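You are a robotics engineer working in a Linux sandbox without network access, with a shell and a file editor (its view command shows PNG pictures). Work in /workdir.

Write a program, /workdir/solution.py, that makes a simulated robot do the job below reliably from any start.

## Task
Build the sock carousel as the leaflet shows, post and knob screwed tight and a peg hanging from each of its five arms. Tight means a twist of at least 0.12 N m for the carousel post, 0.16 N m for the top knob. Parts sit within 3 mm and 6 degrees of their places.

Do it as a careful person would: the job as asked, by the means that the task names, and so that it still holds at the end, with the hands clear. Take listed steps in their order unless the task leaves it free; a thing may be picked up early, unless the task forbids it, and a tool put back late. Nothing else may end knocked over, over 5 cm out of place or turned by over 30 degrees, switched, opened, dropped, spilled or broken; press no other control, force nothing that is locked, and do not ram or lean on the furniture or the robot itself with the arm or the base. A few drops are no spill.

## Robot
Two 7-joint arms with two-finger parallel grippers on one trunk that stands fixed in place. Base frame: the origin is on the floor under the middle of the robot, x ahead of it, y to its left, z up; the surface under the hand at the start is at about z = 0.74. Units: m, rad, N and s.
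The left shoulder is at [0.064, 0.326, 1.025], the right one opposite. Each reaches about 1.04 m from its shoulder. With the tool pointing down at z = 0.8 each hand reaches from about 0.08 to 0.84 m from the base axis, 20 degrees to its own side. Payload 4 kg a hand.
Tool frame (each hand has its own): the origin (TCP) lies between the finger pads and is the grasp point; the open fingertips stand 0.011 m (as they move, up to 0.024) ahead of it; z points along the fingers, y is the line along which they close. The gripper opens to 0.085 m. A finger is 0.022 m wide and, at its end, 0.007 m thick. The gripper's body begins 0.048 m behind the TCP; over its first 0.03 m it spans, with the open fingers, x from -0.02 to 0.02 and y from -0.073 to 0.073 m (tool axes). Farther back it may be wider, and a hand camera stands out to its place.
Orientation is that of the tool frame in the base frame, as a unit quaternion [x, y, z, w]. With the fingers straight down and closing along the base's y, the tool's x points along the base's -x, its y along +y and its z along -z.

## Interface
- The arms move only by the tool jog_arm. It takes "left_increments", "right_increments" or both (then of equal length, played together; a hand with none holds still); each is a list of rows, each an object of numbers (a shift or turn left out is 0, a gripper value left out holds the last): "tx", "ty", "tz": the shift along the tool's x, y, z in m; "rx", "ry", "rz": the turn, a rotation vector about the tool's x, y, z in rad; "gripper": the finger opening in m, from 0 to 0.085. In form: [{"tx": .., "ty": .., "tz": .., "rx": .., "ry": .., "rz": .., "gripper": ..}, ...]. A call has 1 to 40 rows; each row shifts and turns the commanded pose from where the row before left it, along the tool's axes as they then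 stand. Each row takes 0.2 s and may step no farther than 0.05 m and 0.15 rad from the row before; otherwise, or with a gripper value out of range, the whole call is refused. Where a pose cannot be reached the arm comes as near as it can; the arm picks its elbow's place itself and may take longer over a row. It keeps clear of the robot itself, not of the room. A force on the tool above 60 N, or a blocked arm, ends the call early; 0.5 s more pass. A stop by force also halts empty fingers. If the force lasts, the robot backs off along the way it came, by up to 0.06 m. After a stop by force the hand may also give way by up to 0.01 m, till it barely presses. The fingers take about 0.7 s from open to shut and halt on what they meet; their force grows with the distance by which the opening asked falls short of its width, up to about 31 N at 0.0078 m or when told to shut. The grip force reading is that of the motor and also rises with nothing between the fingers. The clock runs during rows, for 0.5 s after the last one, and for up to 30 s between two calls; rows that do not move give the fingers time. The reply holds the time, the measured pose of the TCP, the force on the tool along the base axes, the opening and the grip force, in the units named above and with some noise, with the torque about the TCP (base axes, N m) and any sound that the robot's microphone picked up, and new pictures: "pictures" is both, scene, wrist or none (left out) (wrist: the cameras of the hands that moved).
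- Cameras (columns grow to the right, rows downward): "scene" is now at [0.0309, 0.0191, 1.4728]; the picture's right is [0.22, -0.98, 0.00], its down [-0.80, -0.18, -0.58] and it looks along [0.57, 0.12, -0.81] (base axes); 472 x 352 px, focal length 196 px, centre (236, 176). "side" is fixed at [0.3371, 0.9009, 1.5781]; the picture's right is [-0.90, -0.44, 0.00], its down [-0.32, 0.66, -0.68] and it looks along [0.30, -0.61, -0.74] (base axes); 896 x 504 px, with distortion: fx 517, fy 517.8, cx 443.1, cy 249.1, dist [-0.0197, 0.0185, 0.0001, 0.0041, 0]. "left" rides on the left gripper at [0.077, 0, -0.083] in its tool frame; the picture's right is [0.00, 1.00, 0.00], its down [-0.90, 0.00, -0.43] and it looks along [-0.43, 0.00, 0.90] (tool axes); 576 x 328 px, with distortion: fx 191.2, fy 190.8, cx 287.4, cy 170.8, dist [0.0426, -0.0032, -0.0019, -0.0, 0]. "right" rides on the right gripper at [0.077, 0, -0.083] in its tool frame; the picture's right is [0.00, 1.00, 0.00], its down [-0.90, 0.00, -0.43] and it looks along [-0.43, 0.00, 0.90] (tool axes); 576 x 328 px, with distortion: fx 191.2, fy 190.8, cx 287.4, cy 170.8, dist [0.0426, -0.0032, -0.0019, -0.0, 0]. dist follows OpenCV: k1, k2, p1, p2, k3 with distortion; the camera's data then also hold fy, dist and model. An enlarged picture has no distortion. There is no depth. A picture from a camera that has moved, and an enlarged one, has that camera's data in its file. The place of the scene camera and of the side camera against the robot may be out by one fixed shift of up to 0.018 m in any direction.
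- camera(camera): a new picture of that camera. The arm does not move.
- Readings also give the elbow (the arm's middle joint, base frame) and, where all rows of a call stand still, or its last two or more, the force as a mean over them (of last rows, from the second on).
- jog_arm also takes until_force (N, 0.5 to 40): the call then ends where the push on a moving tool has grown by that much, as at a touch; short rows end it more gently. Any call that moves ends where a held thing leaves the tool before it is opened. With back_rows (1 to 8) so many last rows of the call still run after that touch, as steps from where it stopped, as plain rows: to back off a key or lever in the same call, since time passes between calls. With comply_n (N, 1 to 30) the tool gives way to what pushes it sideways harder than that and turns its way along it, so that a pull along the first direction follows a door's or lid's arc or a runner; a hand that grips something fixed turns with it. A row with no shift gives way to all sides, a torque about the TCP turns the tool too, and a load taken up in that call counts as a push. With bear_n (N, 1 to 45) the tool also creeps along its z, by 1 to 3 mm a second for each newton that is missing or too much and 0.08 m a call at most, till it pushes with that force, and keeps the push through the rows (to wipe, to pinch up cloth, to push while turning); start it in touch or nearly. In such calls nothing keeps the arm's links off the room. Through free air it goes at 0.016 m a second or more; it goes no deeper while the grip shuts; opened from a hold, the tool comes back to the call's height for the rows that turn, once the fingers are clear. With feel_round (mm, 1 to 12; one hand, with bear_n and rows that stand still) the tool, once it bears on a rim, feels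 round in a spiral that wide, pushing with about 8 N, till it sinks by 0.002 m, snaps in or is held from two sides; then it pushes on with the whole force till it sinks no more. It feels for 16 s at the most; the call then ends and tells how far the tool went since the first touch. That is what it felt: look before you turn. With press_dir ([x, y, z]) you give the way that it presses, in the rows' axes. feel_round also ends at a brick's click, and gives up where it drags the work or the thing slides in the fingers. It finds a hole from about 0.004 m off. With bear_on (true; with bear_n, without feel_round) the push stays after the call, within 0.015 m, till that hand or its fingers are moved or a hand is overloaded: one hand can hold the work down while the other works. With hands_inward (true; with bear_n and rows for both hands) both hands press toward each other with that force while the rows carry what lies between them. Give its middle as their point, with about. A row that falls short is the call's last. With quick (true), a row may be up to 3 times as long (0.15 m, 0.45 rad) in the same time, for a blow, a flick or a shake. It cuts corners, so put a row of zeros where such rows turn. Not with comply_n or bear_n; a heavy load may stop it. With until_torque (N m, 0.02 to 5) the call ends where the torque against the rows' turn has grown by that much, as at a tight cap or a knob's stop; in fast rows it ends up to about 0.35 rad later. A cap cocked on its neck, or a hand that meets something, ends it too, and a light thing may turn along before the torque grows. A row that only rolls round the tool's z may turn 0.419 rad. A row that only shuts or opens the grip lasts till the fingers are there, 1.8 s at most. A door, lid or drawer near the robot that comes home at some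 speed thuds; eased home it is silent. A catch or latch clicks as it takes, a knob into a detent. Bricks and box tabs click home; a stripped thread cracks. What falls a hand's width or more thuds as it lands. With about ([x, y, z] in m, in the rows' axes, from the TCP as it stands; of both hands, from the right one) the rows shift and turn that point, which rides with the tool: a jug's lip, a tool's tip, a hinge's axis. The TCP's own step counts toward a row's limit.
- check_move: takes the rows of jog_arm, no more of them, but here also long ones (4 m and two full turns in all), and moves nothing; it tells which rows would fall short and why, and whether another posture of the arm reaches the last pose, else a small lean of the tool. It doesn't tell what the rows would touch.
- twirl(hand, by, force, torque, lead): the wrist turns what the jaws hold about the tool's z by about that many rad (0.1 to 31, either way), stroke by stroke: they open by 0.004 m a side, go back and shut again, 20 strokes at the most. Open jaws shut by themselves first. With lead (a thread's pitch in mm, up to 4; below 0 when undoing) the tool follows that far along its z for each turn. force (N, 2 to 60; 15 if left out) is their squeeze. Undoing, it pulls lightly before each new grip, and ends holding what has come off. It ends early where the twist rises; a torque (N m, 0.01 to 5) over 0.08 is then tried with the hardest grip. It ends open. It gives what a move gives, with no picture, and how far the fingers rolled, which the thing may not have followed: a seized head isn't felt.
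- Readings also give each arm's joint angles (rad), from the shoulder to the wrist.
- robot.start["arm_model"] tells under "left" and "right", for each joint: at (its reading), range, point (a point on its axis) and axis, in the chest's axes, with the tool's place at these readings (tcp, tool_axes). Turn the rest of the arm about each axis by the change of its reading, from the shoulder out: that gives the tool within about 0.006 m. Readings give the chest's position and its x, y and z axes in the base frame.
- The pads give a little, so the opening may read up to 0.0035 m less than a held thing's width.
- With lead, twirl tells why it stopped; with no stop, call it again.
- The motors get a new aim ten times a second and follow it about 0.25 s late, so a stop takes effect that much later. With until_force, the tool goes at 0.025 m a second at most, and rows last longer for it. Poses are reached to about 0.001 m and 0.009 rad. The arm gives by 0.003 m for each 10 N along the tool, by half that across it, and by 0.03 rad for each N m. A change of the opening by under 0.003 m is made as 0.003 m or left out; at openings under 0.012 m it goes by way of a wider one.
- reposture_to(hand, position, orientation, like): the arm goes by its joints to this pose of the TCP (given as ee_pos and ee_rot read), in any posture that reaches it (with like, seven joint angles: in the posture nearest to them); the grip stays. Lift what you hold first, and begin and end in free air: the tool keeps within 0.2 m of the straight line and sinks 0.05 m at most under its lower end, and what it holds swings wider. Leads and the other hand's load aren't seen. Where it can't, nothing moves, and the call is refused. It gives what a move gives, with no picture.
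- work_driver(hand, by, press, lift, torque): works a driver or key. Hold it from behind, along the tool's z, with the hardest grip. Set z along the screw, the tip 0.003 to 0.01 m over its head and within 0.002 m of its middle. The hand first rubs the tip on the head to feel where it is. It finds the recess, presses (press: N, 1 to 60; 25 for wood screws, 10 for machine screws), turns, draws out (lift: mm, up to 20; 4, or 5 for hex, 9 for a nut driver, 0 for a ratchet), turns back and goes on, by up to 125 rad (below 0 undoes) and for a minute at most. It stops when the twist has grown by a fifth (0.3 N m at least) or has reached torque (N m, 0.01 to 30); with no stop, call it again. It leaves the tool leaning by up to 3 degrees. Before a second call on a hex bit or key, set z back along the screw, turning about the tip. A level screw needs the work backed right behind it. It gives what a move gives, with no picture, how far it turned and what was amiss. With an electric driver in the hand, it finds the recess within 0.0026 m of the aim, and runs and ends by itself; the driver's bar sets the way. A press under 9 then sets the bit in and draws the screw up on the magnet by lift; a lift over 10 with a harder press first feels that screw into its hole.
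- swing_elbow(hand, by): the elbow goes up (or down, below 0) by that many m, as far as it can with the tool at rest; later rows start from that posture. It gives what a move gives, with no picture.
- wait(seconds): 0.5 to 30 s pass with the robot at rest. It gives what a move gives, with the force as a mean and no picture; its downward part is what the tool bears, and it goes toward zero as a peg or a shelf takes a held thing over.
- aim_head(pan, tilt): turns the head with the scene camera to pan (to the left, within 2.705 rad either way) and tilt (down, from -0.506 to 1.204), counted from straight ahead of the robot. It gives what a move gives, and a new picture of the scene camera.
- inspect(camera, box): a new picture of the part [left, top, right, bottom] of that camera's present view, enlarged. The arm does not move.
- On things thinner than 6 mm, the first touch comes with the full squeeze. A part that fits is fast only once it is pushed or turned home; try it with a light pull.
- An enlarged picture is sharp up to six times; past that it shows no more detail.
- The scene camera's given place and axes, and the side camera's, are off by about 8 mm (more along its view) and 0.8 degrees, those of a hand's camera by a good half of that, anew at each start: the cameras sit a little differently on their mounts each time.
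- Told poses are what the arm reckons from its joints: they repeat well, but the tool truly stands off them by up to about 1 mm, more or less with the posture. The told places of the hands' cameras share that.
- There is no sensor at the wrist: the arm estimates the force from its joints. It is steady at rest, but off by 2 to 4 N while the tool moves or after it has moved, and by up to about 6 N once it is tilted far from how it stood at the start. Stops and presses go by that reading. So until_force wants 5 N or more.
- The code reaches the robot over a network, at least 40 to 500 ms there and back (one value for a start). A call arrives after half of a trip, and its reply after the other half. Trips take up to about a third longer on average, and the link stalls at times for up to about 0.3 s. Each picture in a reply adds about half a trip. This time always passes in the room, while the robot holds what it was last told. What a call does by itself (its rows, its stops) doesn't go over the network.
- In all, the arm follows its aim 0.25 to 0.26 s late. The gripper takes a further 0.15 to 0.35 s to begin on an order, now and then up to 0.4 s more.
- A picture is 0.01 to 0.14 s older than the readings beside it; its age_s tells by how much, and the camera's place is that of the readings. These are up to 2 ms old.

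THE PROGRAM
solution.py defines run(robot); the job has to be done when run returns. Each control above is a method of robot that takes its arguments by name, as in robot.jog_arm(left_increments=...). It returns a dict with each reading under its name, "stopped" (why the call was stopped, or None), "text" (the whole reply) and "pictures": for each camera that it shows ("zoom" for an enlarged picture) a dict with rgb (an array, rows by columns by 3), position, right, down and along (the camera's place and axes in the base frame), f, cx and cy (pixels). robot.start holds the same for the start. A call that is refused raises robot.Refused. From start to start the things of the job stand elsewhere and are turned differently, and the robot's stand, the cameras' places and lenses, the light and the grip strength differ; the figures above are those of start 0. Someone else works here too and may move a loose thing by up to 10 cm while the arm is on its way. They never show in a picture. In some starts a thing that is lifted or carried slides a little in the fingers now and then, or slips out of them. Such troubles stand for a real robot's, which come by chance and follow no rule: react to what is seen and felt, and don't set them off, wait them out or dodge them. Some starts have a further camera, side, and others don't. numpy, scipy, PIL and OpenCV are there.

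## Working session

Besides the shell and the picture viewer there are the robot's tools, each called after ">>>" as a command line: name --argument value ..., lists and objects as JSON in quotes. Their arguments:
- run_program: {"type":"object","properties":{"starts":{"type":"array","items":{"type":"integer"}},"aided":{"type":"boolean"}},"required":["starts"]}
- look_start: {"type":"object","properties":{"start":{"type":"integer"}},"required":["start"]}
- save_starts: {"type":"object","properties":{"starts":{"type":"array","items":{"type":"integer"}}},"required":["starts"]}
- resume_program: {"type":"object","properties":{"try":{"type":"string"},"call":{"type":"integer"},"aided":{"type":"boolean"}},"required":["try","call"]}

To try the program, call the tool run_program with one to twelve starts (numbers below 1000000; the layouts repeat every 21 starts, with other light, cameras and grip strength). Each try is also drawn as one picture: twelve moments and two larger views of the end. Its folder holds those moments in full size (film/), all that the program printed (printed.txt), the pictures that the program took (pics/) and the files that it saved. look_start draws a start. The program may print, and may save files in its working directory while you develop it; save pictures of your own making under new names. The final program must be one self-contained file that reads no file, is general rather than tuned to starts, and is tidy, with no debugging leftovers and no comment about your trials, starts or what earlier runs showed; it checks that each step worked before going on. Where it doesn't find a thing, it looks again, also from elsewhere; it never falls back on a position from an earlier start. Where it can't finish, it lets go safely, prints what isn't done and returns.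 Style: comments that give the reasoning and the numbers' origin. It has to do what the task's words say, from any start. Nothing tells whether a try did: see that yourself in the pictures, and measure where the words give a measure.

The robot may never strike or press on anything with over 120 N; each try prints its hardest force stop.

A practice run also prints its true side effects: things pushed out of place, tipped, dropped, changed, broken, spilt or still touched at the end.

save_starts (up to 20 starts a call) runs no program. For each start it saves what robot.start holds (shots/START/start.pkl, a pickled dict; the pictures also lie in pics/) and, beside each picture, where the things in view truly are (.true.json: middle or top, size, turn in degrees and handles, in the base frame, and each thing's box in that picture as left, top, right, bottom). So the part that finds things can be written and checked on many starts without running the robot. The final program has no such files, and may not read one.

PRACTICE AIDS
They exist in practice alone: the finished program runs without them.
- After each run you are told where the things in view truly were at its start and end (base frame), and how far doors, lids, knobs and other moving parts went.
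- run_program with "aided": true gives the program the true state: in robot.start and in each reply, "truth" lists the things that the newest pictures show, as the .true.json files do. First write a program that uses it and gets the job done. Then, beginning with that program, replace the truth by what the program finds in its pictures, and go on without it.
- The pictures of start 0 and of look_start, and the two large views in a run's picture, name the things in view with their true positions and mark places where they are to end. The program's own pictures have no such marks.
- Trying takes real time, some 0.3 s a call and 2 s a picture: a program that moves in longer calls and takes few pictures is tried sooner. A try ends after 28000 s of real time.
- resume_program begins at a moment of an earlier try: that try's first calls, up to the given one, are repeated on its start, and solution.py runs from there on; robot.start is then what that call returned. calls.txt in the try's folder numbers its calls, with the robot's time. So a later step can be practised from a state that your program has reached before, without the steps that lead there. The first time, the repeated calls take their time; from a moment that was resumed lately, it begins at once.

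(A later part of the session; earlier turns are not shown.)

View /workdir/v/a.png

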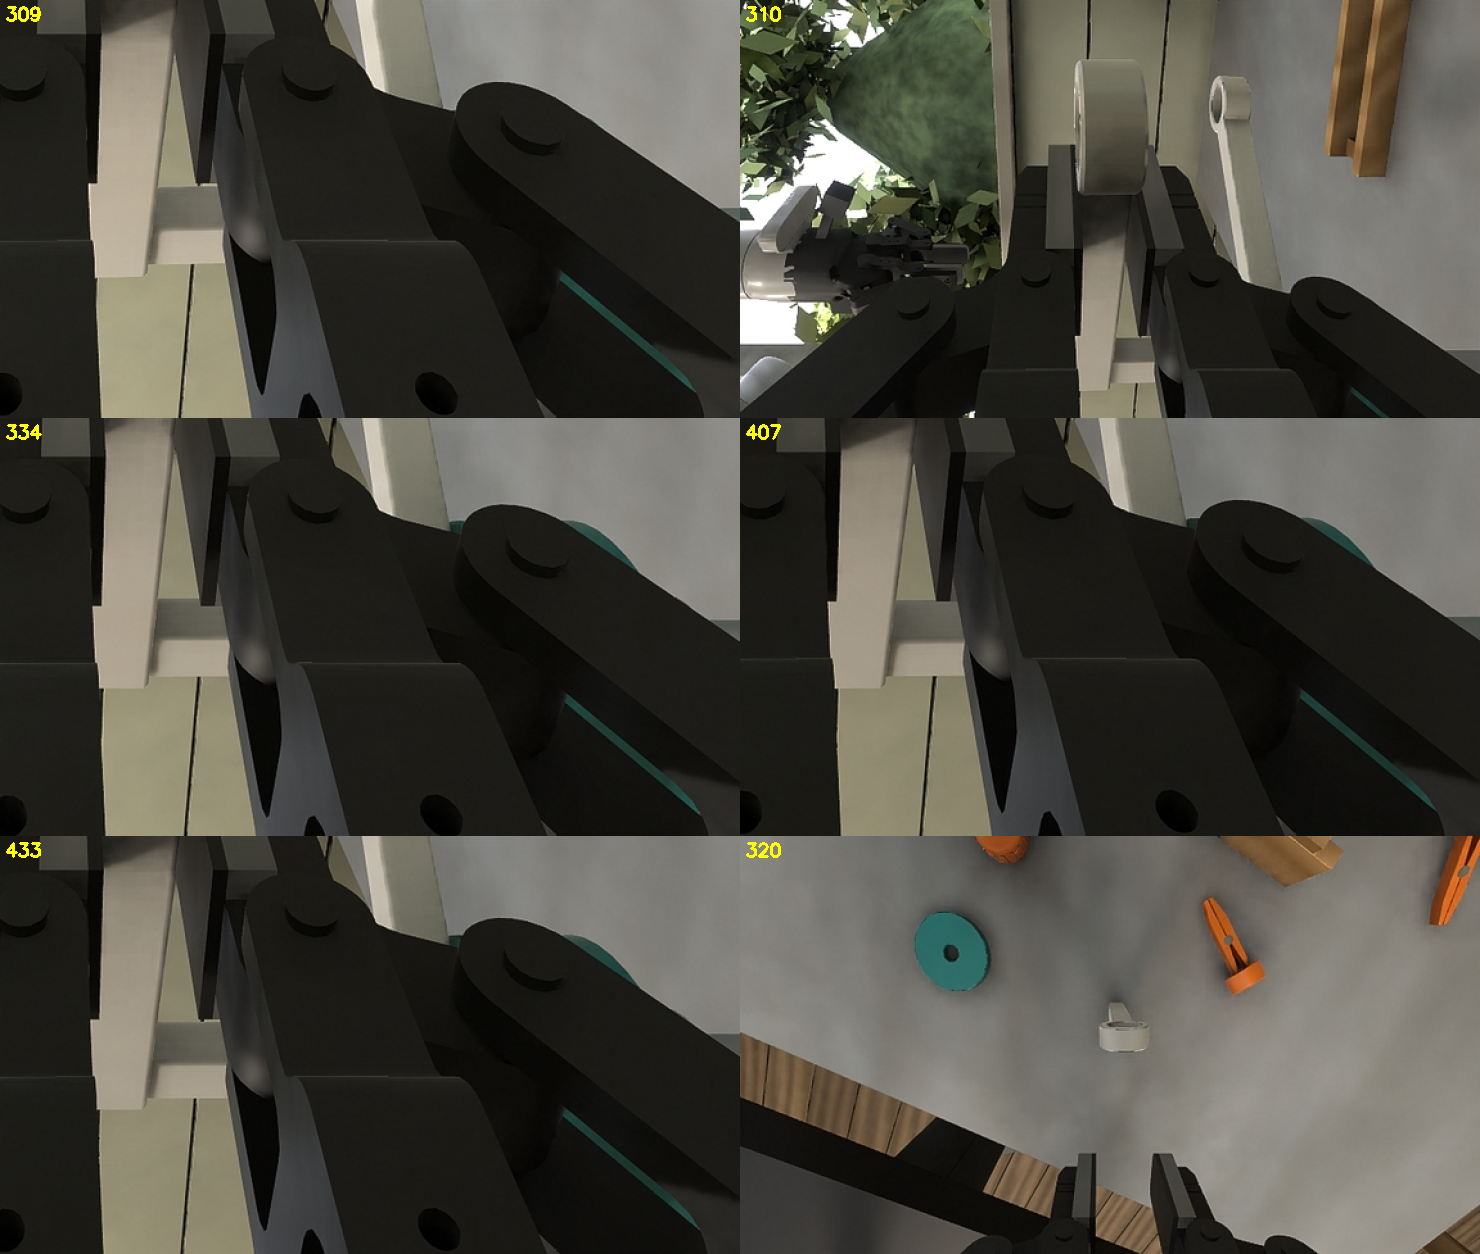

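View /workdir/runs/029_start120/film.png

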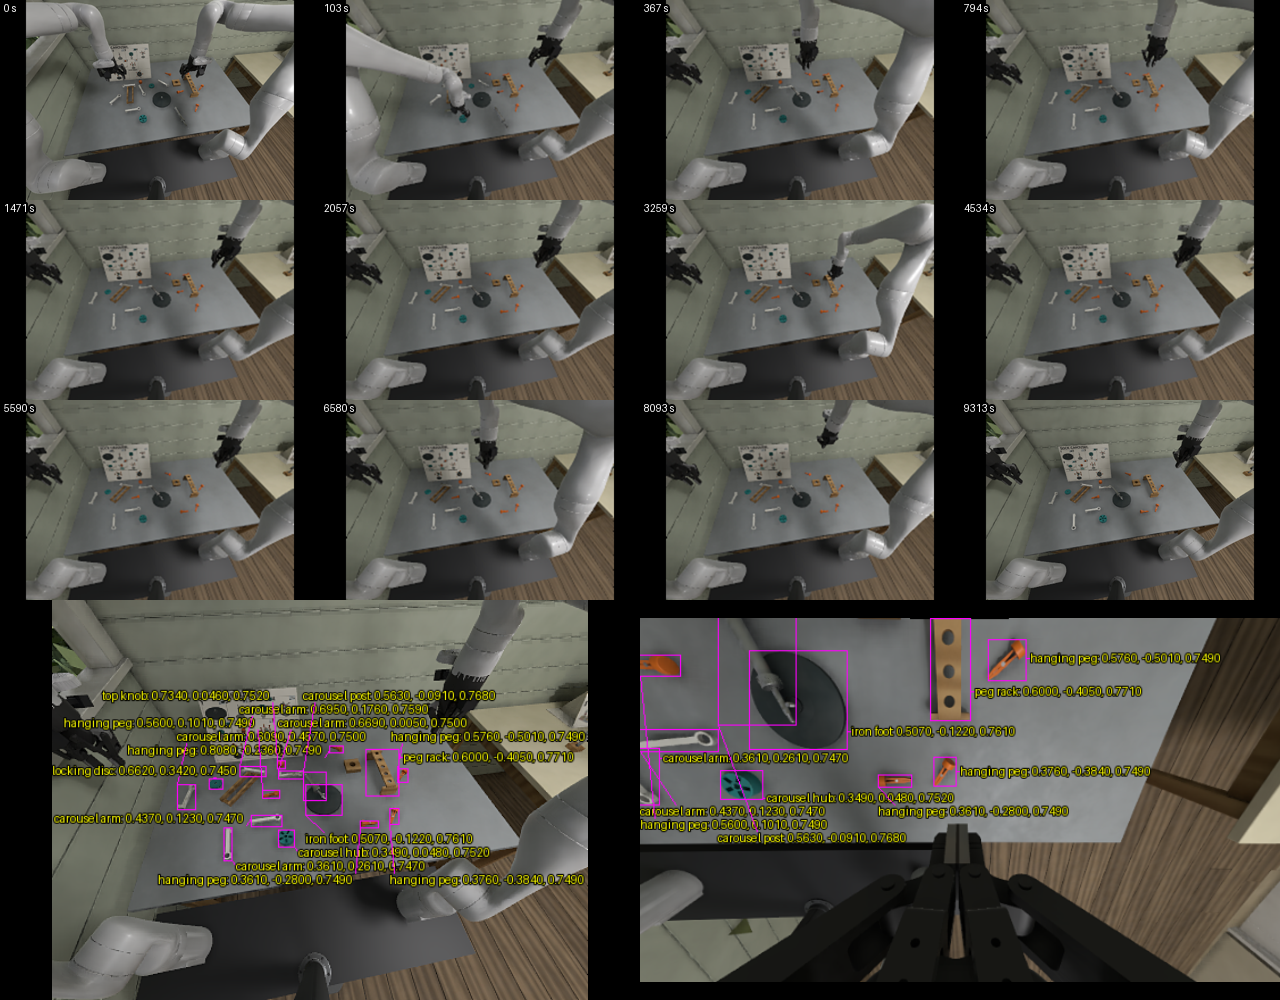

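```bash
cd /workdir; sed -n '60,260p' runs/029_start120/calls.txt | awk '{printf "%s:%s:%s ", $1,$2,substr($4,1,4)}'; echo; sed -n 95,204p src/50_arms.py
```

```text
60:174.3:jog_ 61:176.6:jog_ 62:182.3:repo 63:183.5:repo 64:183.6:insp 65:185.2:jog_ 66:186.1:repo 67:187.8:jog_ 68:189.1:jog_ 69:191.1:jog_ 70:196.5:repo 71:200.0:repo 72:201.2:jog_ 73:206.3:repo 74:206.4:insp 75:208.7:repo 76:210.8:jog_ 77:212.7:jog_ 78:215.0:jog_ 79:218.1:repo 80:219.2:repo 81:219.4:insp 82:220.9:jog_ 83:222.0:repo 84:223.8:jog_ 85:225.2:jog_ 86:227.3:jog_ 87:233.5:jog_ 88:237.7:repo 89:237.8:insp 90:244.4:repo 91:246.4:jog_ 92:248.4:jog_ 93:249.8:jog_ 94:251.7:jog_ 95:257.2:repo 96:257.4:insp 97:265.5:repo 98:265.7:insp 99:272.2:jog_ 100:275.3:repo 101:275.5:insp 102:282.8:repo 103:284.8:jog_ 104:286.6:jog_ 105:288.8:jog_ 106:297.6:repo 107:299.0:jog_ 108:302.7:wait 109:309.6:repo 110:310.8:repo 111:310.9:insp 112:321.6:repo 113:321.8:insp 114:323.6:repo 115:323.8:insp 116:325.5:repo 117:325.7:insp 118:328.1:repo 119:330.3:repo 120:330.5:insp 121:332.2:repo 122:332.4:insp 123:334.1:repo 124:334.2:insp 125:366.9:repo 126:367.1:insp 127:376.1:repo 128:377.4:jog_ 129:385.7:repo 130:385.9:insp 131:399.5:repo 132:399.6:insp 133:409.2:repo 134:409.4:insp 135:411.1:repo 136:411.3:insp 137:413.1:repo 138:413.2:insp 139:415.8:repo 140:418.0:repo 141:418.1:insp 142:419.9:repo 143:420.0:insp 144:421.7:repo 145:421.9:insp 146:454.1:repo 147:455.0:jog_ 148:458.6:repo 149:458.7:insp 150:466.1:repo 151:466.2:insp 152:475.6:repo 153:475.8:insp 154:477.5:repo 155:477.6:insp 156:479.4:repo 157:479.6:insp 158:482.0:repo 159:484.2:repo 160:484.4:insp 161:486.1:repo 162:486.2:insp 163:488.0:repo 164:488.2:insp 165:520.4:repo 166:521.3:jog_ 167:529.6:repo 168:529.7:insp 169:543.6:repo 170:543.8:insp 171:553.2:repo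 172:553.5:insp 173:555.3:repo 174:555.5:insp 175:557.2:repo 176:557.4:insp 177:559.8:repo 178:562.0:repo 179:562.2:insp 180:563.9:repo 181:564.1:insp 182:566.0:repo 183:566.2:insp 184:598.4:repo 185:599.3:jog_ 186:607.6:repo 187:607.8:insp 188:621.4:repo 189:621.5:insp 190:631.1:repo 191:631.2:insp 192:633.1:repo 193:633.2:insp 194:635.0:repo 195:635.2:insp 196:637.6:repo 197:639.8:repo 198:639.9:insp 199:641.6:repo 200:641.8:insp 201:643.5:repo 202:643.6:insp 203:675.9:repo 204:676.8:jog_ 205:685.0:repo 206:685.2:insp 207:698.4:repo 208:698.6:insp 209:707.9:repo 210:708.0:insp 211:709.8:repo 212:709.9:insp 213:711.8:repo 214:712.0:insp 215:714.4:repo 216:716.6:repo 217:716.8:insp 218:718.5:repo 219:718.7:insp 220:720.5:repo 221:720.7:insp 222:752.9:repo 223:753.8:jog_ 224:762.0:repo 225:762.2:insp 226:775.6:repo 227:775.8:insp 228:785.1:repo 229:785.2:insp 230:787.0:repo 231:787.2:insp 232:789.0:repo 233:789.1:insp 234:791.5:repo 235:793.7:repo 236:793.9:insp 237:795.6:repo 238:795.8:insp 239:797.5:repo 240:797.6:insp 241:830.0:repo 242:830.9:jog_ 243:839.2:repo 244:839.3:insp 245:852.7:repo 246:852.9:insp 247:862.6:repo 248:862.8:insp 249:864.5:repo 250:864.7:insp 251:866.5:repo 252:866.6:insp 253:869.0:repo 254:871.2:repo 255:871.4:insp 256:873.1:repo 257:873.3:insp 258:875.0:repo 259:875.1:insp 260:907.3:repo 
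            joints = joints + J.T @ np.linalg.solve(J @ J.T + 1e-4 * np.eye(6), miss)
        return joints


class Hand:
    """One arm with its gripper and its camera."""

    def __init__(self, robot, name):
        self.robot, self.name, start = robot, name, robot.start
        self.chain = Chain(start["arm_model"][name], Pose(start["chest position"], np.transpose(start["chest axes"])))
        # The thing in the fingers with its pose in the tool frame, its width there, and the pose to put it back at.
        self.load, self.load_width, self.origin, self.opening = None, 0.0, None, 0.0
        self.barred = []  # poses that the arm has set out for, but not got to
        self.read(start)
        picture = start["pictures"][name]
        self.intrinsics = np.array([[picture["f"], 0, picture["cx"]],
                                    [0, picture.get("fy", picture["f"]), picture["cy"]], [0, 0, 1]])
        self.distortion = np.array(picture.get("dist", np.zeros(5)), float)
        self.frame_size = np.array(picture["rgb"].shape[1::-1])
        # The camera's place on the tool as told, and as it turns out to be.
        self.mount = self.lens = self.pose.inv() @ picture_pose(picture)
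        self.home = Pose([0.44, 0.42 * self.chain.side, 1.12], tool_facing(0))

    def read(self, reply):
        before, self.opening = self.opening, reply[f"{self.name}_width"]
        self.pose = Pose(reply[f"{self.name}_ee_pos"], Rotation.from_quat(reply[f"{self.name}_ee_rot"]).as_matrix())
        self.joints, self.force = np.array(reply[f"{self.name}_joint angles"]), reply[f"{self.name}_wrist_force"]
        # While the fingers keep hold of a part, their opening is steady to a millimetre.
        if self.load and (abs(self.opening - before) > 1.5 * MM or not self.grips(self.load_width)):
            raise Trouble(f"the {self.load.kind.name} has slipped")
        return reply

    @property
    def held(self):
        """The thing in the fingers, where it is now."""
        return self.load and Thing(self.load.kind, self.pose @ self.load.pose)

    def grips(self, width):
        # The pads give, so the opening may read up to 3.5 mm less than a thing's width.
        return -3.5 * MM < self.opening - width < 2 * MM

    def play(self, rows, **options):
        for first in range(0, len(rows), 40):
            reply = self.read(self.robot.jog_arm(**{f"{self.name}_increments": rows[first:first + 40]}, **options))
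            if reply["stopped"]:
                break
        return reply

    def jog(self, *poses, step=0.02, **options):
        """Goes along straight lines, `step` a row, and then stands still for a row."""
        rows, last = [], self.pose
        for pose in poses:
            distance, angle = last.gap(pose)
            count = int(max(distance / step, angle / 0.1)) + 1
            marks = [last.toward(pose, k / count) for k in range(count + 1)]
            for one, next_one in zip(marks, marks[1:]):
                row = one.inv() @ next_one
                rows.append(dict(zip(("tx", "ty", "tz", "rx", "ry", "rz"),
                                     np.r_[row.p, Rotation.from_matrix(row.R).as_rotvec()].tolist())))
            last = pose
        return self.play(rows + [{"tz": 0.0}], **options)

    def reposture(self, pose, joints):
        """Tells whether the robot took the order; it refuses some free ways as a whole."""
        try:
            self.read(self.robot.reposture_to(
                hand=self.name, position=pose.p.tolist(), orientation=Rotation.from_matrix(pose.R).as_quat().tolist(),
                like=joints.tolist()))
        except self.robot.Refused:
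            return False
        return True

    def go(self, pose, joints, splits=2):
        """Goes by the joints, if need be in shorter stretches, and at last by a jog."""
        road = np.linspace(self.joints, joints, 5)
        places = np.array([self.chain.forward(q)[0].p for q in road])
        # Where this road strays 0.2 m from the straight line or sinks by 0.05 m, the robot would choose another.
        strays = (np.linalg.norm(places - np.linspace(places[0], places[-1], 5), axis=1).max() > 0.14
                  or places[:, 2].min() < places[[0, -1], 2].min() - 0.035)
        if splits and strays or not self.reposture(pose, joints):
            if splits:
                self.go(self.chain.forward(road[2])[0], road[2], splits - 1)
                return self.go(pose, joints, splits - 1)
            self.jog(pose, until_force=15)
        distance, angle = self.pose.gap(pose)
        if distance > 5 * MM or angle > 0.1:
            if np.linalg.norm(self.force) > 12:
                self.jog(self.pose.shifted(0.05 * unit(self.force)), step=5 * MM, until_force=15)
            raise Trouble(f"the {self.name} arm was stopped on its way")

    def settle(self, pose):
        """A short move that has to end exactly: by the joints it is good to 0.5 mm, as a jog to 1 mm."""
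        self.go(pose, self.joints, 0)

    def set_fingers(self, opening):
        self.play([{"gripper": float(np.clip(opening, 0, 0.085))}])

    def zoom(self, box):
        return View(self.robot.inspect(camera=self.name, box=[int(b) for b in box])["pictures"]["zoom"], self)

    def photo(self, points, margin):
        """An enlarged picture of these points and a margin round them; beyond six times it would show no more."""
        local = np.maximum((self.pose @ self.lens).inv()(np.atleast_2d(points)), [-1, -1, 0.03])
        uv = cv2.projectPoints(local, np.zeros(3), np.zeros(3), self.intrinsics, self.distortion)[0][:, 0]
        spare = margin * self.intrinsics[0, 0] / local[:, 2:]
        low, high = np.clip([(uv - spare).min(axis=0), (uv + spare).max(axis=0)], 0, self.frame_size)
        # Whatever the box, the picture comes in the frame's proportions.
        half = np.clip(((high - low) / self.frame_size).max() / 2, 1 / 12, 0.46) * self.frame_size[1]
        centre = np.clip((low + high) / 2, half, self.frame_size - half)
        return self.zoom(np.round(np.r_[centre - half, centre + half]))
```

View /workdir/v/a.png

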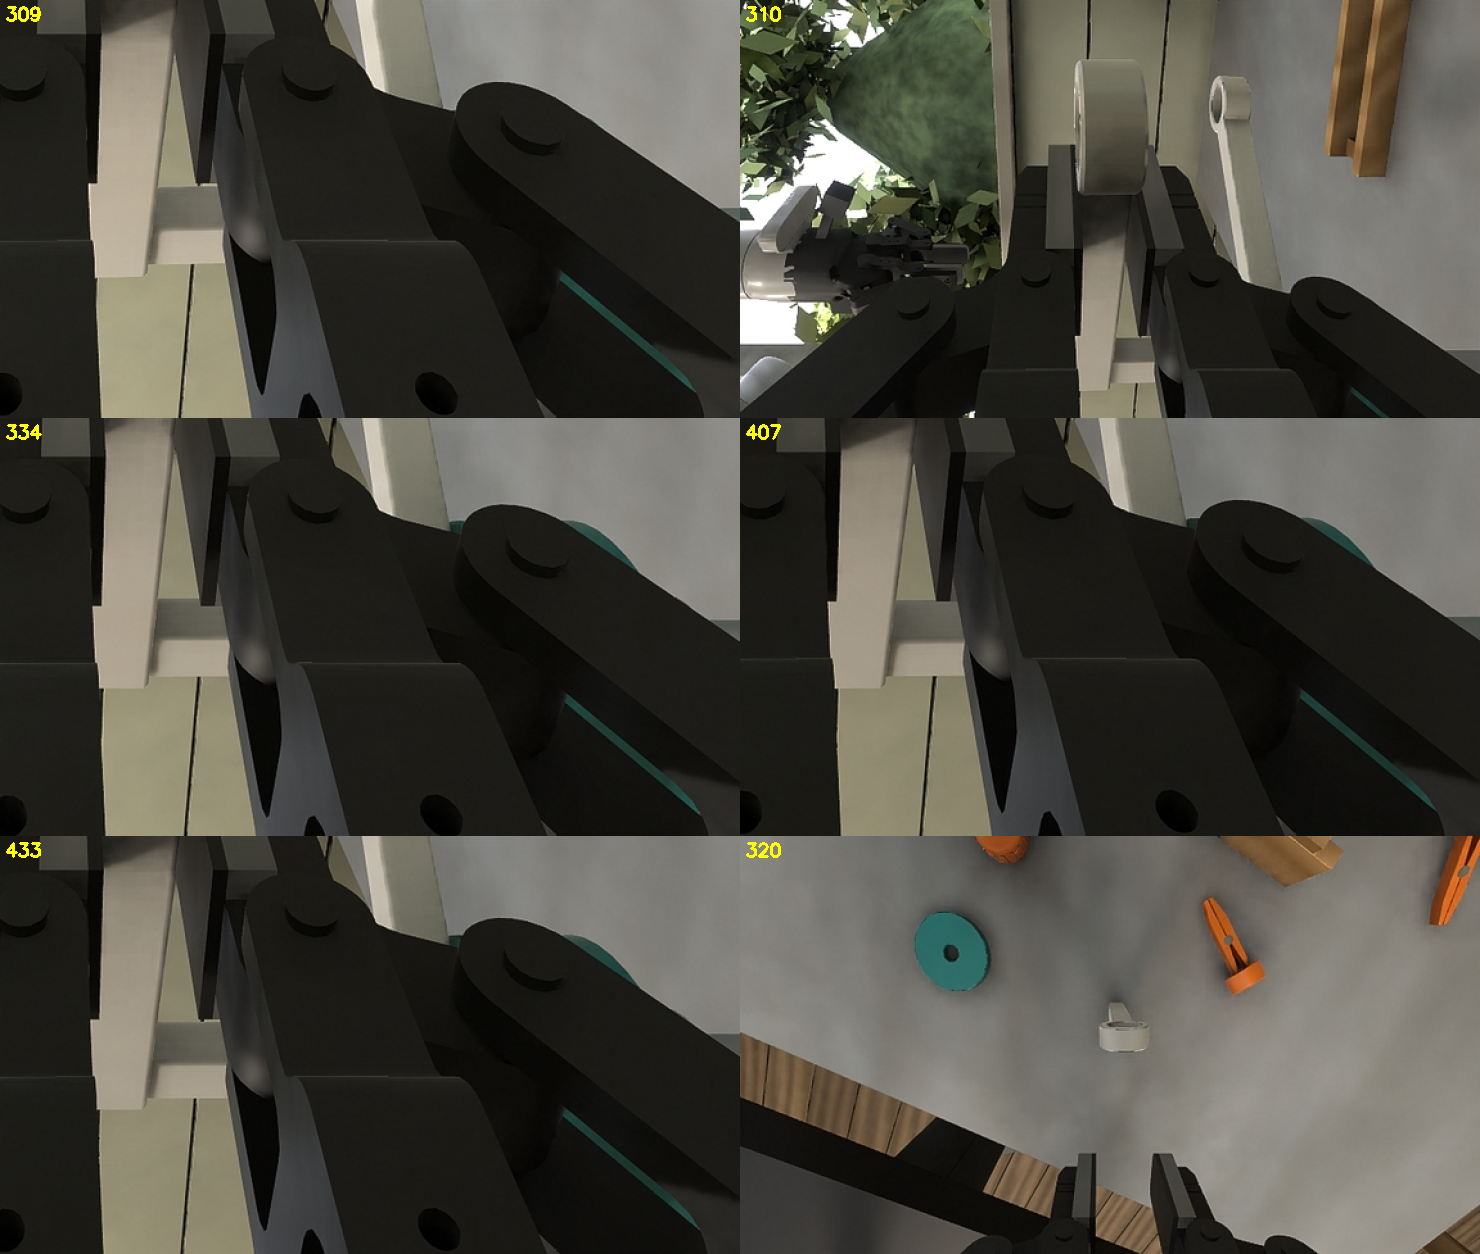

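View /workdir/v/a.png

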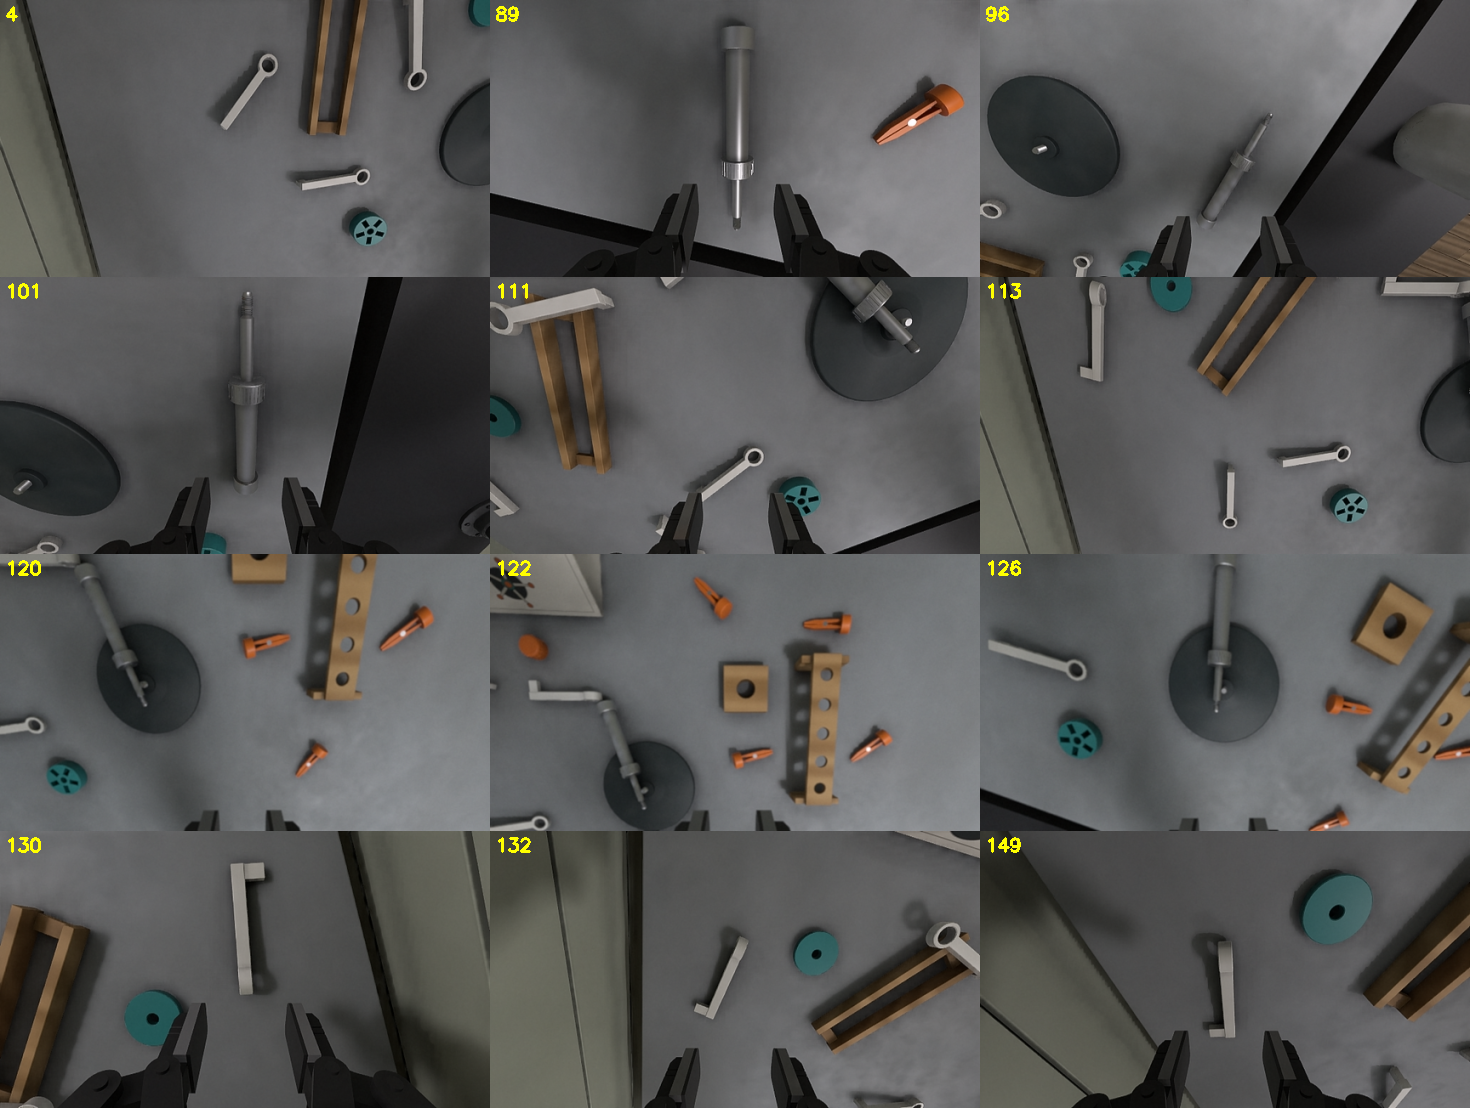

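```bash
cd /workdir; cat flip.py; cat devhook.py
```

```text
# development only: tips the round parts over before they are mounted
RNG = np.random.default_rng(int(time.time() * 1e3) % 2**31); SCEN = set()
_mount3 = Builder.mount
def mount3(self, kind):
    if kind in (HUB, KNOB, DISC) and kind not in SCEN and self.world.lying(kind):
        SCEN.add(kind)
        angle = 108 if kind is DISC else RNG.choice([90, 135, 135, 135]) if kind is KNOB else 128
        kind.rests["over"] = Kind("x", kind.shape, None, [rest("over", tipped(angle), lift=0 if angle == 90 else 55 if kind is DISC else 35)]).rests["over"]
        thing = self.world.lying(kind)[0]
        log("FLIP", kind.name, angle)
        try:
            for stops in self.planner.free_seats(thing, ["over"]):
                move = self.planner.best_move(thing, stops)
                if move:
                    self.carry(move); break
        finally:
            del kind.rests["over"]
        for lost in self.world.lying(kind):
            self.world.forget(lost); self.world.lose(lost); self.robot.wait(seconds=3); self.seek(kind, lost.middle)
        log("FOUND", [(t.kind.name, t.rest, (t.middle * 1e3).round().tolist(), round(t.score, 2)) for t in self.world.lying(kind)]); tr(kind.name)
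        checkpoint("flipped")
    if kind is PEG: raise RuntimeError("enough")
    _mount3(self, kind)
Builder.mount = mount3

# ======== development hooks
import sys, pickle, time, traceback, base64
np.set_printoptions(precision=2, suppress=True, linewidth=200)
LOG = open("log.txt", "w")
CLOCK = [0.0, 0]
def log(*a):
    print("[%6.1f #%d]" % tuple(CLOCK), *a, file=LOG, flush=True)
def _P(p): return (p.p, p.R)
KINDS = {k.name: k for k in list(globals().values()) if isinstance(k, Kind) and k is not HEM}
def dump_things(ts): return [(t.kind.name, _P(t.pose), t.rest, t.score) for t in ts]
def load_things(ds): return [Thing(KINDS[n], Pose(*p), r, s) for n, p, r, s in ds]
KNOWN = []; JOB = []; TRUTH = []; LAST = {}
def snapshot():
    j = JOB[0]; w = j.world
    return dict(stand=dump_things(w.stand), loose=dump_things(w.loose), built=dump_things(w.built), tumbled=[k.name for k in w.tumbled], extra={k: v for k, v in vars(j).items() if isinstance(v, (bool, int, float, str, set))},
                hands={h.name: dict(lens=_P(h.lens), mount=_P(h.mount), width=h.load_width, origin=h.origin and _P(h.origin), load=dump_things([h.load] if h.load else [])) for h in j.hands})
_read = Hand.read
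def read(self, reply):
    CLOCK[0] = reply["time_s"]; self.reply = reply
    return _read(self, reply)
Hand.read = read
_init = Explorer.__init__
class Counting:
    def __init__(s, r): LAST.update(r.start); s._r = r; s.start = r.start; s.Refused = r.Refused
    def __getattr__(s, n):
        f = getattr(s._r, n)
        def g(**k):
            try: rep = f(**k)
            except s.Refused as x:
                log("REFUSED", n, {a: np.round(b, 3).tolist() if a in ("position", "like") else b for a, b in k.items() if a in ("hand", "position", "like")}, x); raise
            if time.process_time() > 1900 or CLOCK[1] > 3000: raise RuntimeError("watchdog")
            CLOCK[1] += 1; CLOCK[0] = rep.get("time_s", CLOCK[0])
            LAST.update(rep)
            if rep.get("truth"):
                TRUTH[:] = rep["truth"]
                for t in TRUTH:
                    if not any(o["name"] == t["name"] and np.linalg.norm(np.subtract(o["centre"], t["centre"])) < 0.006 for o in KNOWN):
                        KNOWN.append(t)
                        if CLOCK[1] > 15 and t["centre"][2] < 0.8: log("SEEN", t["name"], t["centre"], t["yaw"], t["tilt"])
            h = k.get("hand") or k.get("camera") or ("left" if "left_increments" in k else "right")
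            if n not in ("inspect", "camera") and h in ("left", "right"):
                o = {a: b for a, b in k.items() if not a.endswith("increments") and a not in ("hand", "orientation", "like", "position")}
                e = "" if n != "reposture_to" else (np.array(rep[h + "_ee_pos"]) - k["position"]) * 1e3
                extra = [l for l in rep["text"].split("\n") if not l.startswith(("left_", "right_", "time_s", "chest", "head pan", "left joints", "right joints"))]
                log("  ", n[:4], h[0], o, rep[h + "_ee_pos"], e, "F", rep[h + "_wrist_force"], "Tz", rep[h + "_wrist_torque"][2], "w", rep[h + "_width"], " | ".join(extra).replace("the force on the tool changed by as much as was asked; the commanded pose now lies on the row's line, as far along as the tool got", "TOUCH")[:500])
            return rep
        return g
RESUME = None
def init(self, robot):
    r = Counting(robot)
    if RESUME:
        d = pickle.loads(base64.b64decode(RESUME)); CLOCK[1] = d["call"]
        for p in d["pictures"].values(): p["rgb"] = np.zeros((328, 576, 3))
        r.start = {**d["readings"], **robot.start, "arm_model": d["arm_model"], "pictures": d["pictures"], "chest position": d["readings"]["chest position"], "chest axes": d["readings"]["chest axes"]}
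    _init(self, r); JOB[:] = [self]
    if RESUME:
        st = d["state"]; w = self.world
        w.stand, w.loose, w.built = [load_things(st[k]) for k in ("stand", "loose", "built")]; w.tumbled = {KINDS[n] for n in st["tumbled"]}
        for h in self.hands:
            x = st["hands"][h.name]; h.lens, h.mount = Pose(*x["lens"]), Pose(*x["mount"]); h.load = (load_things(x["load"]) or [None])[0]; h.load_width = x.get("width", 0); h.origin = x.get("origin") and Pose(*x["origin"])
        for k, v in st.get("extra", {}).items(): setattr(self, k, v)
def checkpoint(tag=""):
    j = JOB[0]; s = j.robot.start
    log("CHECKPOINT", tag)
    pickle.dump(dict(call=CLOCK[1], state=snapshot(), arm_model=s["arm_model"], readings={k: v for k, v in LAST.items() if k not in ("pictures", "truth", "arm_model")},
                     pictures={n: {k: (np.asarray(v).tolist()) for k, v in s["pictures"][n].items() if k != "rgb"} for n in ("left", "right")}), open("c%04d.pkl" % CLOCK[1], "wb"))
Explorer.__init__ = init
_view = View.__init__
def view_init(self, picture, hand):
    _view(self, picture, hand); self.n = CLOCK[1]
    pic = {k: v for k, v in picture.items() if k != "rgb"}
    pickle.dump(dict(pic=pic, png=cv2.imencode(".png", picture["rgb"])[1], hand=hand.name, pose=_P(hand.pose), opening=hand.opening,
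                     state=snapshot(), truth=list(TRUTH)), open("v%04d.pkl" % CLOCK[1], "wb"))
View.__init__ = view_init
_search = search
def search(view, shape, pose, spread, *a, **k):
    r = _search(view, shape, pose, spread, *a, **k)
    if "measure" in (sys._getframe(1).f_code.co_name, sys._getframe(2).f_code.co_name): return r
    name = next((n for n, kk in KINDS.items() if kk.shape is shape), "?")
    log("search", "v%d" % view.n, name, "moved", (r.pose(shape.middle) - pose(shape.middle)) * 1e3, np.degrees(Rotation.from_matrix(r.pose.R @ pose.R.T).as_rotvec()), "support %.2f/%d" % (r.support, r.count))
    return r
_fit_lens = fit_lens
def fit_lens(mount, sightings, guess):
    r = _fit_lens(mount, sightings, guess); d = mount.inv() @ r[0]
    if len(sightings) > 6: log("lens", (r[0].p - mount.p) * 1e3, Rotation.from_matrix(d.R).as_rotvec() * 1e3, "point", r[1] * 1e3, "miss", r[2] * 1e3)
    return r
_fit = fit
def fit(views, shape, pose, spread, *a, **k):
    r = _fit(views, shape, pose, spread, *a, **k)
    if sys._getframe(1).f_code.co_name not in ("search", "find_leaflet"):
        name = next((n for n, kk in KINDS.items() if kk.shape is shape), "?")
        log("fit   ", "v%d" % views[0].n, name, "moved", (r.pose(shape.middle) - pose(shape.middle)) * 1e3, np.degrees(Rotation.from_matrix(r.pose.R @ pose.R.T).as_rotvec()), "support %.2f/%d" % (r.support, r.count))
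    return r
def describe(m):
    a, b = m.thing.pose @ m.grasp, m.seat.pose @ m.grasp
    return "%s %s(%s %.2f) at %s grasp %s tilt %.0f/%.0f open %.0f way %d -> %s %s cost %.2f" % (m.hand.name, m.thing.kind.name, m.thing.rest, m.thing.score, m.thing.middle * 1e3, m.grasp.p * 1e3,
        np.degrees(np.arccos(-a.R[2, 2])), np.degrees(np.arccos(min(1, -b.R[2, 2]))), m.opening * 1e3, len(m.way_out), m.seat.rest or "seat", m.seat.pose.p * 1e3, m.cost)
_pick = Handler.pick
def pick(self, move):
    log("PICK", describe(move)); return _pick(self, move)
Handler.pick = pick
_tinit = Trouble.__init__
def tinit(self, *a):
    log("TROUBLE", *a); _tinit(self, *a)
Trouble.__init__ = tinit
def tr(*names):
    log("truth", [(t["name"], t["centre"], t["yaw"], t["tilt"]) for t in TRUTH if any(n in t["name"] for n in names)])
_mount = Builder.mount
def mount(self, kind):
    log("MOUNT", kind.name); n = len(self.world.built); _mount(self, kind)
    if len(self.world.built) > n: log("truth high", [(t["name"].split()[-1], t["centre"], t["yaw"], t["tilt"]) for t in TRUTH if t["centre"][2] > 0.8])
    checkpoint(("mounted " if len(self.world.built) > n else "moved ") + kind.name)
Builder.mount = mount
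_bear = Builder.get_bearings
def get_bearings(self):
    if not RESUME: _bear(self); checkpoint('bearings')
Builder.get_bearings = get_bearings
_print = print
def print(*a, **k):
    if "file" in k: return _print(*a, **k)
    log("NOTE", *a)
    if not str(a[0]).startswith("Setback"): _print(*a)
_run = run
def run(robot):
    import signal
    def bark(*a): raise RuntimeError("watchdog")
    try: signal.signal(signal.SIGVTALRM, bark); signal.setitimer(signal.ITIMER_VIRTUAL, 1800)
    except Exception as x: log("no watchdog", x)
    try: _run(robot)
    except Exception as x: log(traceback.format_exc()); _print("Error", x)
    pickle.dump(snapshot(), open("end.pkl", "wb")); log("END cpu", time.process_time())
_lower = Handler.lower
def lower(self, hand, seat, offset=0 * UP):
    r = _lower(self, hand, seat, offset); log("LOWER", offset * 1e3, "above %.1f of %.1f" % (r * 1e3, seat.depth * 1e3), "nose", (seat.pose.inv()(hand.held.pose(hand.load.kind.nose)) - hand.load.kind.nose) * 1e3); return r
Handler.lower = lower
_insert = Handler.insert
def insert(self, hand, seat):
    checkpoint("holding " + hand.load.kind.name); return _insert(self, hand, seat)
Handler.insert = insert
```

>>> run_program --starts '[113,120,38]' --aided true

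```text
start 113: the program ran to its end; ended at 2005 s after 631 calls; force stops 0; side effects: none; picture: runs/030_start113/film.png
truly, at the start (base frame, m): iron foot middle [0.668, 0.104, 0.761], turned -85.0 degrees; carousel hub middle [0.642, 0.266, 0.752], turned 58.0 degrees; carousel arm middle [0.505, 0.167, 0.747], turned -112.0 degrees; hanging peg middle [0.606, -0.031, 0.749], turned 5.0 degrees; carousel arm middle [0.655, 0.381, 0.759], turned 99.0 degrees; hanging peg middle [0.651, -0.285, 0.749], turned 128.0 degrees; carousel arm middle [0.682, 0.477, 0.747], turned -1.0 degrees; hanging peg middle [0.537, -0.173, 0.749], turned -29.0 degrees; carousel arm middle [0.846, 0.08, 0.747], turned -104.0 degrees; hanging peg middle [0.855, -0.159, 0.749], turned -174.0 degrees; carousel arm middle [0.433, 0.306, 0.747], turned 83.0 degrees; hanging peg middle [0.676, -0.041, 0.749], turned -25.0 degrees; locking disc middle [0.433, 0.008, 0.745], turned 45.0 degrees; carousel post middle [0.87, 0.212, 0.755], turned -24.0 degrees; top knob middle [0.546, -0.005, 0.752], turned -176.0 degrees; arm rest middle [0.697, 0.375, 0.751], turned -81.0 degrees
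truly, at the end (base frame, m): iron foot middle [0.668, 0.104, 0.761], turned -85.0 degrees; carousel hub middle [0.669, 0.105, 0.906], turned 21.0 degrees; carousel arm middle [0.631, 0.046, 0.913], turned -123.0 degrees; hanging peg middle [0.672, -0.079, 0.749], turned 172.0 degrees; carousel arm middle [0.734, 0.129, 0.913], turned 21.0 degrees; hanging peg middle [0.651, -0.285, 0.749], turned 128.0 degrees; carousel arm middle [0.713, 0.05, 0.913], turned -51.0 degrees; hanging peg middle [0.537, -0.173, 0.749], turned -29.0 degrees; carousel arm middle [0.665, 0.174, 0.913], turned 93.0 degrees; hanging peg middle [0.855, -0.159, 0.749], turned -174.0 degrees; carousel arm middle [0.601, 0.123, 0.913], turned 165.0 degrees; hanging peg middle [0.36, -0.218, 0.749], turned 89.0 degrees; locking disc middle [0.481, -0.019, 0.745], turned 15.0 degrees; carousel post middle [0.668, 0.104, 0.86], turned -153.0 degrees; top knob middle [0.361, 0.08, 0.752], turned 86.0 degrees; peg rack middle [0.7, -0.155, 0.771], turned -90.0 degrees
Error enough

start 120: the program ran to its end; ended at 1284 s after 458 calls; force stops 0; side effects: none; picture: runs/030_start120/film.png
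truly, at the start (base frame, m): iron foot middle [0.507, -0.122, 0.761], turned -93.0 degrees; carousel hub middle [0.349, 0.048, 0.752], turned -105.0 degrees; carousel arm middle [0.68, -0.168, 0.747], turned -128.0 degrees; hanging peg middle [0.808, -0.236, 0.749], turned -45.0 degrees; carousel arm middle [0.437, 0.123, 0.747], turned -83.0 degrees; hanging peg middle [0.376, -0.384, 0.749], turned 57.0 degrees; carousel arm middle [0.563, 0.267, 0.747], turned -38.0 degrees; hanging peg middle [0.576, -0.501, 0.749], turned 40.0 degrees; carousel arm middle [0.627, 0.041, 0.747], turned -160.0 degrees; hanging peg middle [0.562, -0.303, 0.749], turned -166.0 degrees; carousel arm middle [0.69, 0.155, 0.759], turned 89.0 degrees; hanging peg middle [0.768, -0.416, 0.749], turned -2.0 degrees; locking disc middle [0.674, -0.054, 0.745], turned -112.0 degrees; carousel post middle [0.315, -0.236, 0.755], turned 16.0 degrees; top knob middle [0.734, 0.046, 0.752], turned -66.0 degrees; arm rest middle [0.608, 0.144, 0.751], turned -91.0 degrees
truly, at the end (base frame, m): iron foot middle [0.507, -0.121, 0.761], turned -93.0 degrees; carousel hub middle [0.507, -0.121, 0.906], turned -87.0 degrees; carousel arm middle [0.463, -0.066, 0.913], turned 129.0 degrees; hanging peg middle [0.808, -0.236, 0.749], turned -45.0 degrees; carousel arm middle [0.51, -0.191, 0.913], turned -87.0 degrees; hanging peg middle [0.376, -0.384, 0.749], turned 57.0 degrees; carousel arm middle [0.442, -0.146, 0.913], turned -159.0 degrees; hanging peg middle [0.576, -0.501, 0.749], turned 40.0 degrees; carousel arm middle [0.575, -0.139, 0.913], turned -15.0 degrees; hanging peg middle [0.562, -0.303, 0.749], turned -166.0 degrees; carousel arm middle [0.545, -0.062, 0.913], turned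 57.0 degrees; hanging peg middle [0.768, -0.416, 0.749], turned -2.0 degrees; locking disc middle [0.4, 0.28, 0.745], turned 123.0 degrees; carousel post middle [0.507, -0.121, 0.86], turned 160.0 degrees; top knob middle [0.734, 0.046, 0.752], turned -66.0 degrees; peg rack middle [0.6, -0.405, 0.771], turned -90.0 degrees
Error enough

start 38: the program ran to its end; ended at 1086 s after 371 calls; force stops 0; side effects: none; picture: runs/030_start38/film.png
truly, at the start (base frame, m): iron foot middle [0.598, 0.026, 0.761], turned -85.0 degrees; carousel hub middle [0.751, 0.143, 0.752], turned 164.0 degrees; carousel arm middle [0.554, 0.4, 0.747], turned -20.0 degrees; hanging peg middle [0.652, -0.115, 0.749], turned -33.0 degrees; carousel arm middle [0.468, 0.071, 0.747], turned 105.0 degrees; hanging peg middle [0.617, -0.383, 0.749], turned 146.0 degrees; carousel arm middle [0.666, 0.29, 0.759], turned 69.0 degrees; hanging peg middle [0.445, -0.153, 0.749], turned 118.0 degrees; carousel arm middle [0.395, 0.285, 0.747], turned -91.0 degrees; hanging peg middle [0.449, -0.228, 0.749], turned 96.0 degrees; carousel arm middle [0.72, -0.009, 0.747], turned -89.0 degrees; hanging peg middle [0.838, -0.282, 0.749], turned -20.0 degrees; locking disc middle [0.492, -0.344, 0.745], turned 150.0 degrees; carousel post middle [0.556, -0.161, 0.755], turned 126.0 degrees; top knob middle [0.797, -0.009, 0.752], turned -154.0 degrees; peg rack middle [0.65, -0.255, 0.771], turned -90.0 degrees
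truly, at the end (base frame, m): iron foot middle [0.598, 0.026, 0.761], turned -85.0 degrees; carousel hub middle [0.598, 0.026, 0.906], turned 85.0 degrees; carousel arm middle [0.553, -0.028, 0.913], turned -131.0 degrees; hanging peg middle [0.38, 0.121, 0.749], turned -150.0 degrees; carousel arm middle [0.603, 0.095, 0.913], turned 85.0 degrees; hanging peg middle [0.617, -0.383, 0.749], turned 146.0 degrees; carousel arm middle [0.634, -0.034, 0.913], turned -59.0 degrees; hanging peg middle [0.445, -0.153, 0.749], turned 118.0 degrees; carousel arm middle [0.666, 0.042, 0.913], turned 13.0 degrees; hanging peg middle [0.449, -0.228, 0.749], turned 96.0 degrees; carousel arm middle [0.533, 0.053, 0.913], turned 157.0 degrees; hanging peg middle [0.838, -0.282, 0.749], turned -20.0 degrees; locking disc middle [0.492, -0.344, 0.745], turned 150.0 degrees; carousel post middle [0.598, 0.026, 0.86], turned 4.0 degrees; top knob middle [0.5, 0.219, 0.752], turned -97.0 degrees; arm rest middle [0.661, 0.279, 0.751], turned -111.0 degrees
Error enough
```

>>> resume_program --try "029_start120" --call 108 --aided true

```text
start 120: the program ran to its end; ended at 407 s after 32 calls; force stops 0; side effects: none; picture: runs/031_start120/film.png
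truly, at the start (base frame, m): iron foot middle [0.507, -0.122, 0.761], turned -93.0 degrees; carousel hub middle [0.349, 0.048, 0.752], turned -105.0 degrees; carousel arm middle [0.68, -0.168, 0.747], turned -128.0 degrees; hanging peg middle [0.808, -0.236, 0.749], turned -45.0 degrees; carousel arm middle [0.437, 0.123, 0.747], turned -83.0 degrees; hanging peg middle [0.376, -0.384, 0.749], turned 57.0 degrees; carousel arm middle [0.563, 0.267, 0.747], turned -38.0 degrees; hanging peg middle [0.576, -0.501, 0.749], turned 40.0 degrees; carousel arm middle [0.627, 0.041, 0.747], turned -160.0 degrees; hanging peg middle [0.562, -0.303, 0.749], turned -166.0 degrees; carousel arm middle [0.69, 0.155, 0.759], turned 89.0 degrees; hanging peg middle [0.768, -0.416, 0.749], turned -2.0 degrees; locking disc middle [0.674, -0.054, 0.745], turned -112.0 degrees; carousel post middle [0.315, -0.236, 0.755], turned 16.0 degrees; top knob middle [0.734, 0.046, 0.752], turned -66.0 degrees; arm rest middle [0.608, 0.144, 0.751], turned -91.0 degrees
truly, at the end (base frame, m): iron foot middle [0.507, -0.122, 0.761], turned -93.0 degrees; carousel hub middle [0.349, 0.048, 0.752], turned -105.0 degrees; carousel arm middle [0.361, 0.261, 0.747], turned 180.0 degrees; hanging peg middle [0.808, -0.236, 0.749], turned -45.0 degrees; carousel arm middle [0.437, 0.123, 0.747], turned -83.0 degrees; hanging peg middle [0.376, -0.384, 0.749], turned 57.0 degrees; carousel arm middle [0.609, 0.457, 0.75], turned -13.0 degrees; hanging peg middle [0.576, -0.501, 0.749], turned 40.0 degrees; carousel arm middle [0.669, 0.005, 0.75], turned -91.0 degrees; hanging peg middle [0.562, -0.303, 0.749], turned -166.0 degrees; carousel arm middle [0.695, 0.176, 0.759], turned 70.0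 degrees; hanging peg middle [0.768, -0.416, 0.749], turned -2.0 degrees; locking disc middle [0.662, 0.342, 0.745], turned -88.0 degrees; carousel post middle [0.54, 0.119, 0.832], turned 150.0 degrees; top knob middle [0.734, 0.046, 0.752], turned -66.0 degrees; arm rest middle [0.624, 0.227, 0.751], turned -129.0 degrees
Error enough
```

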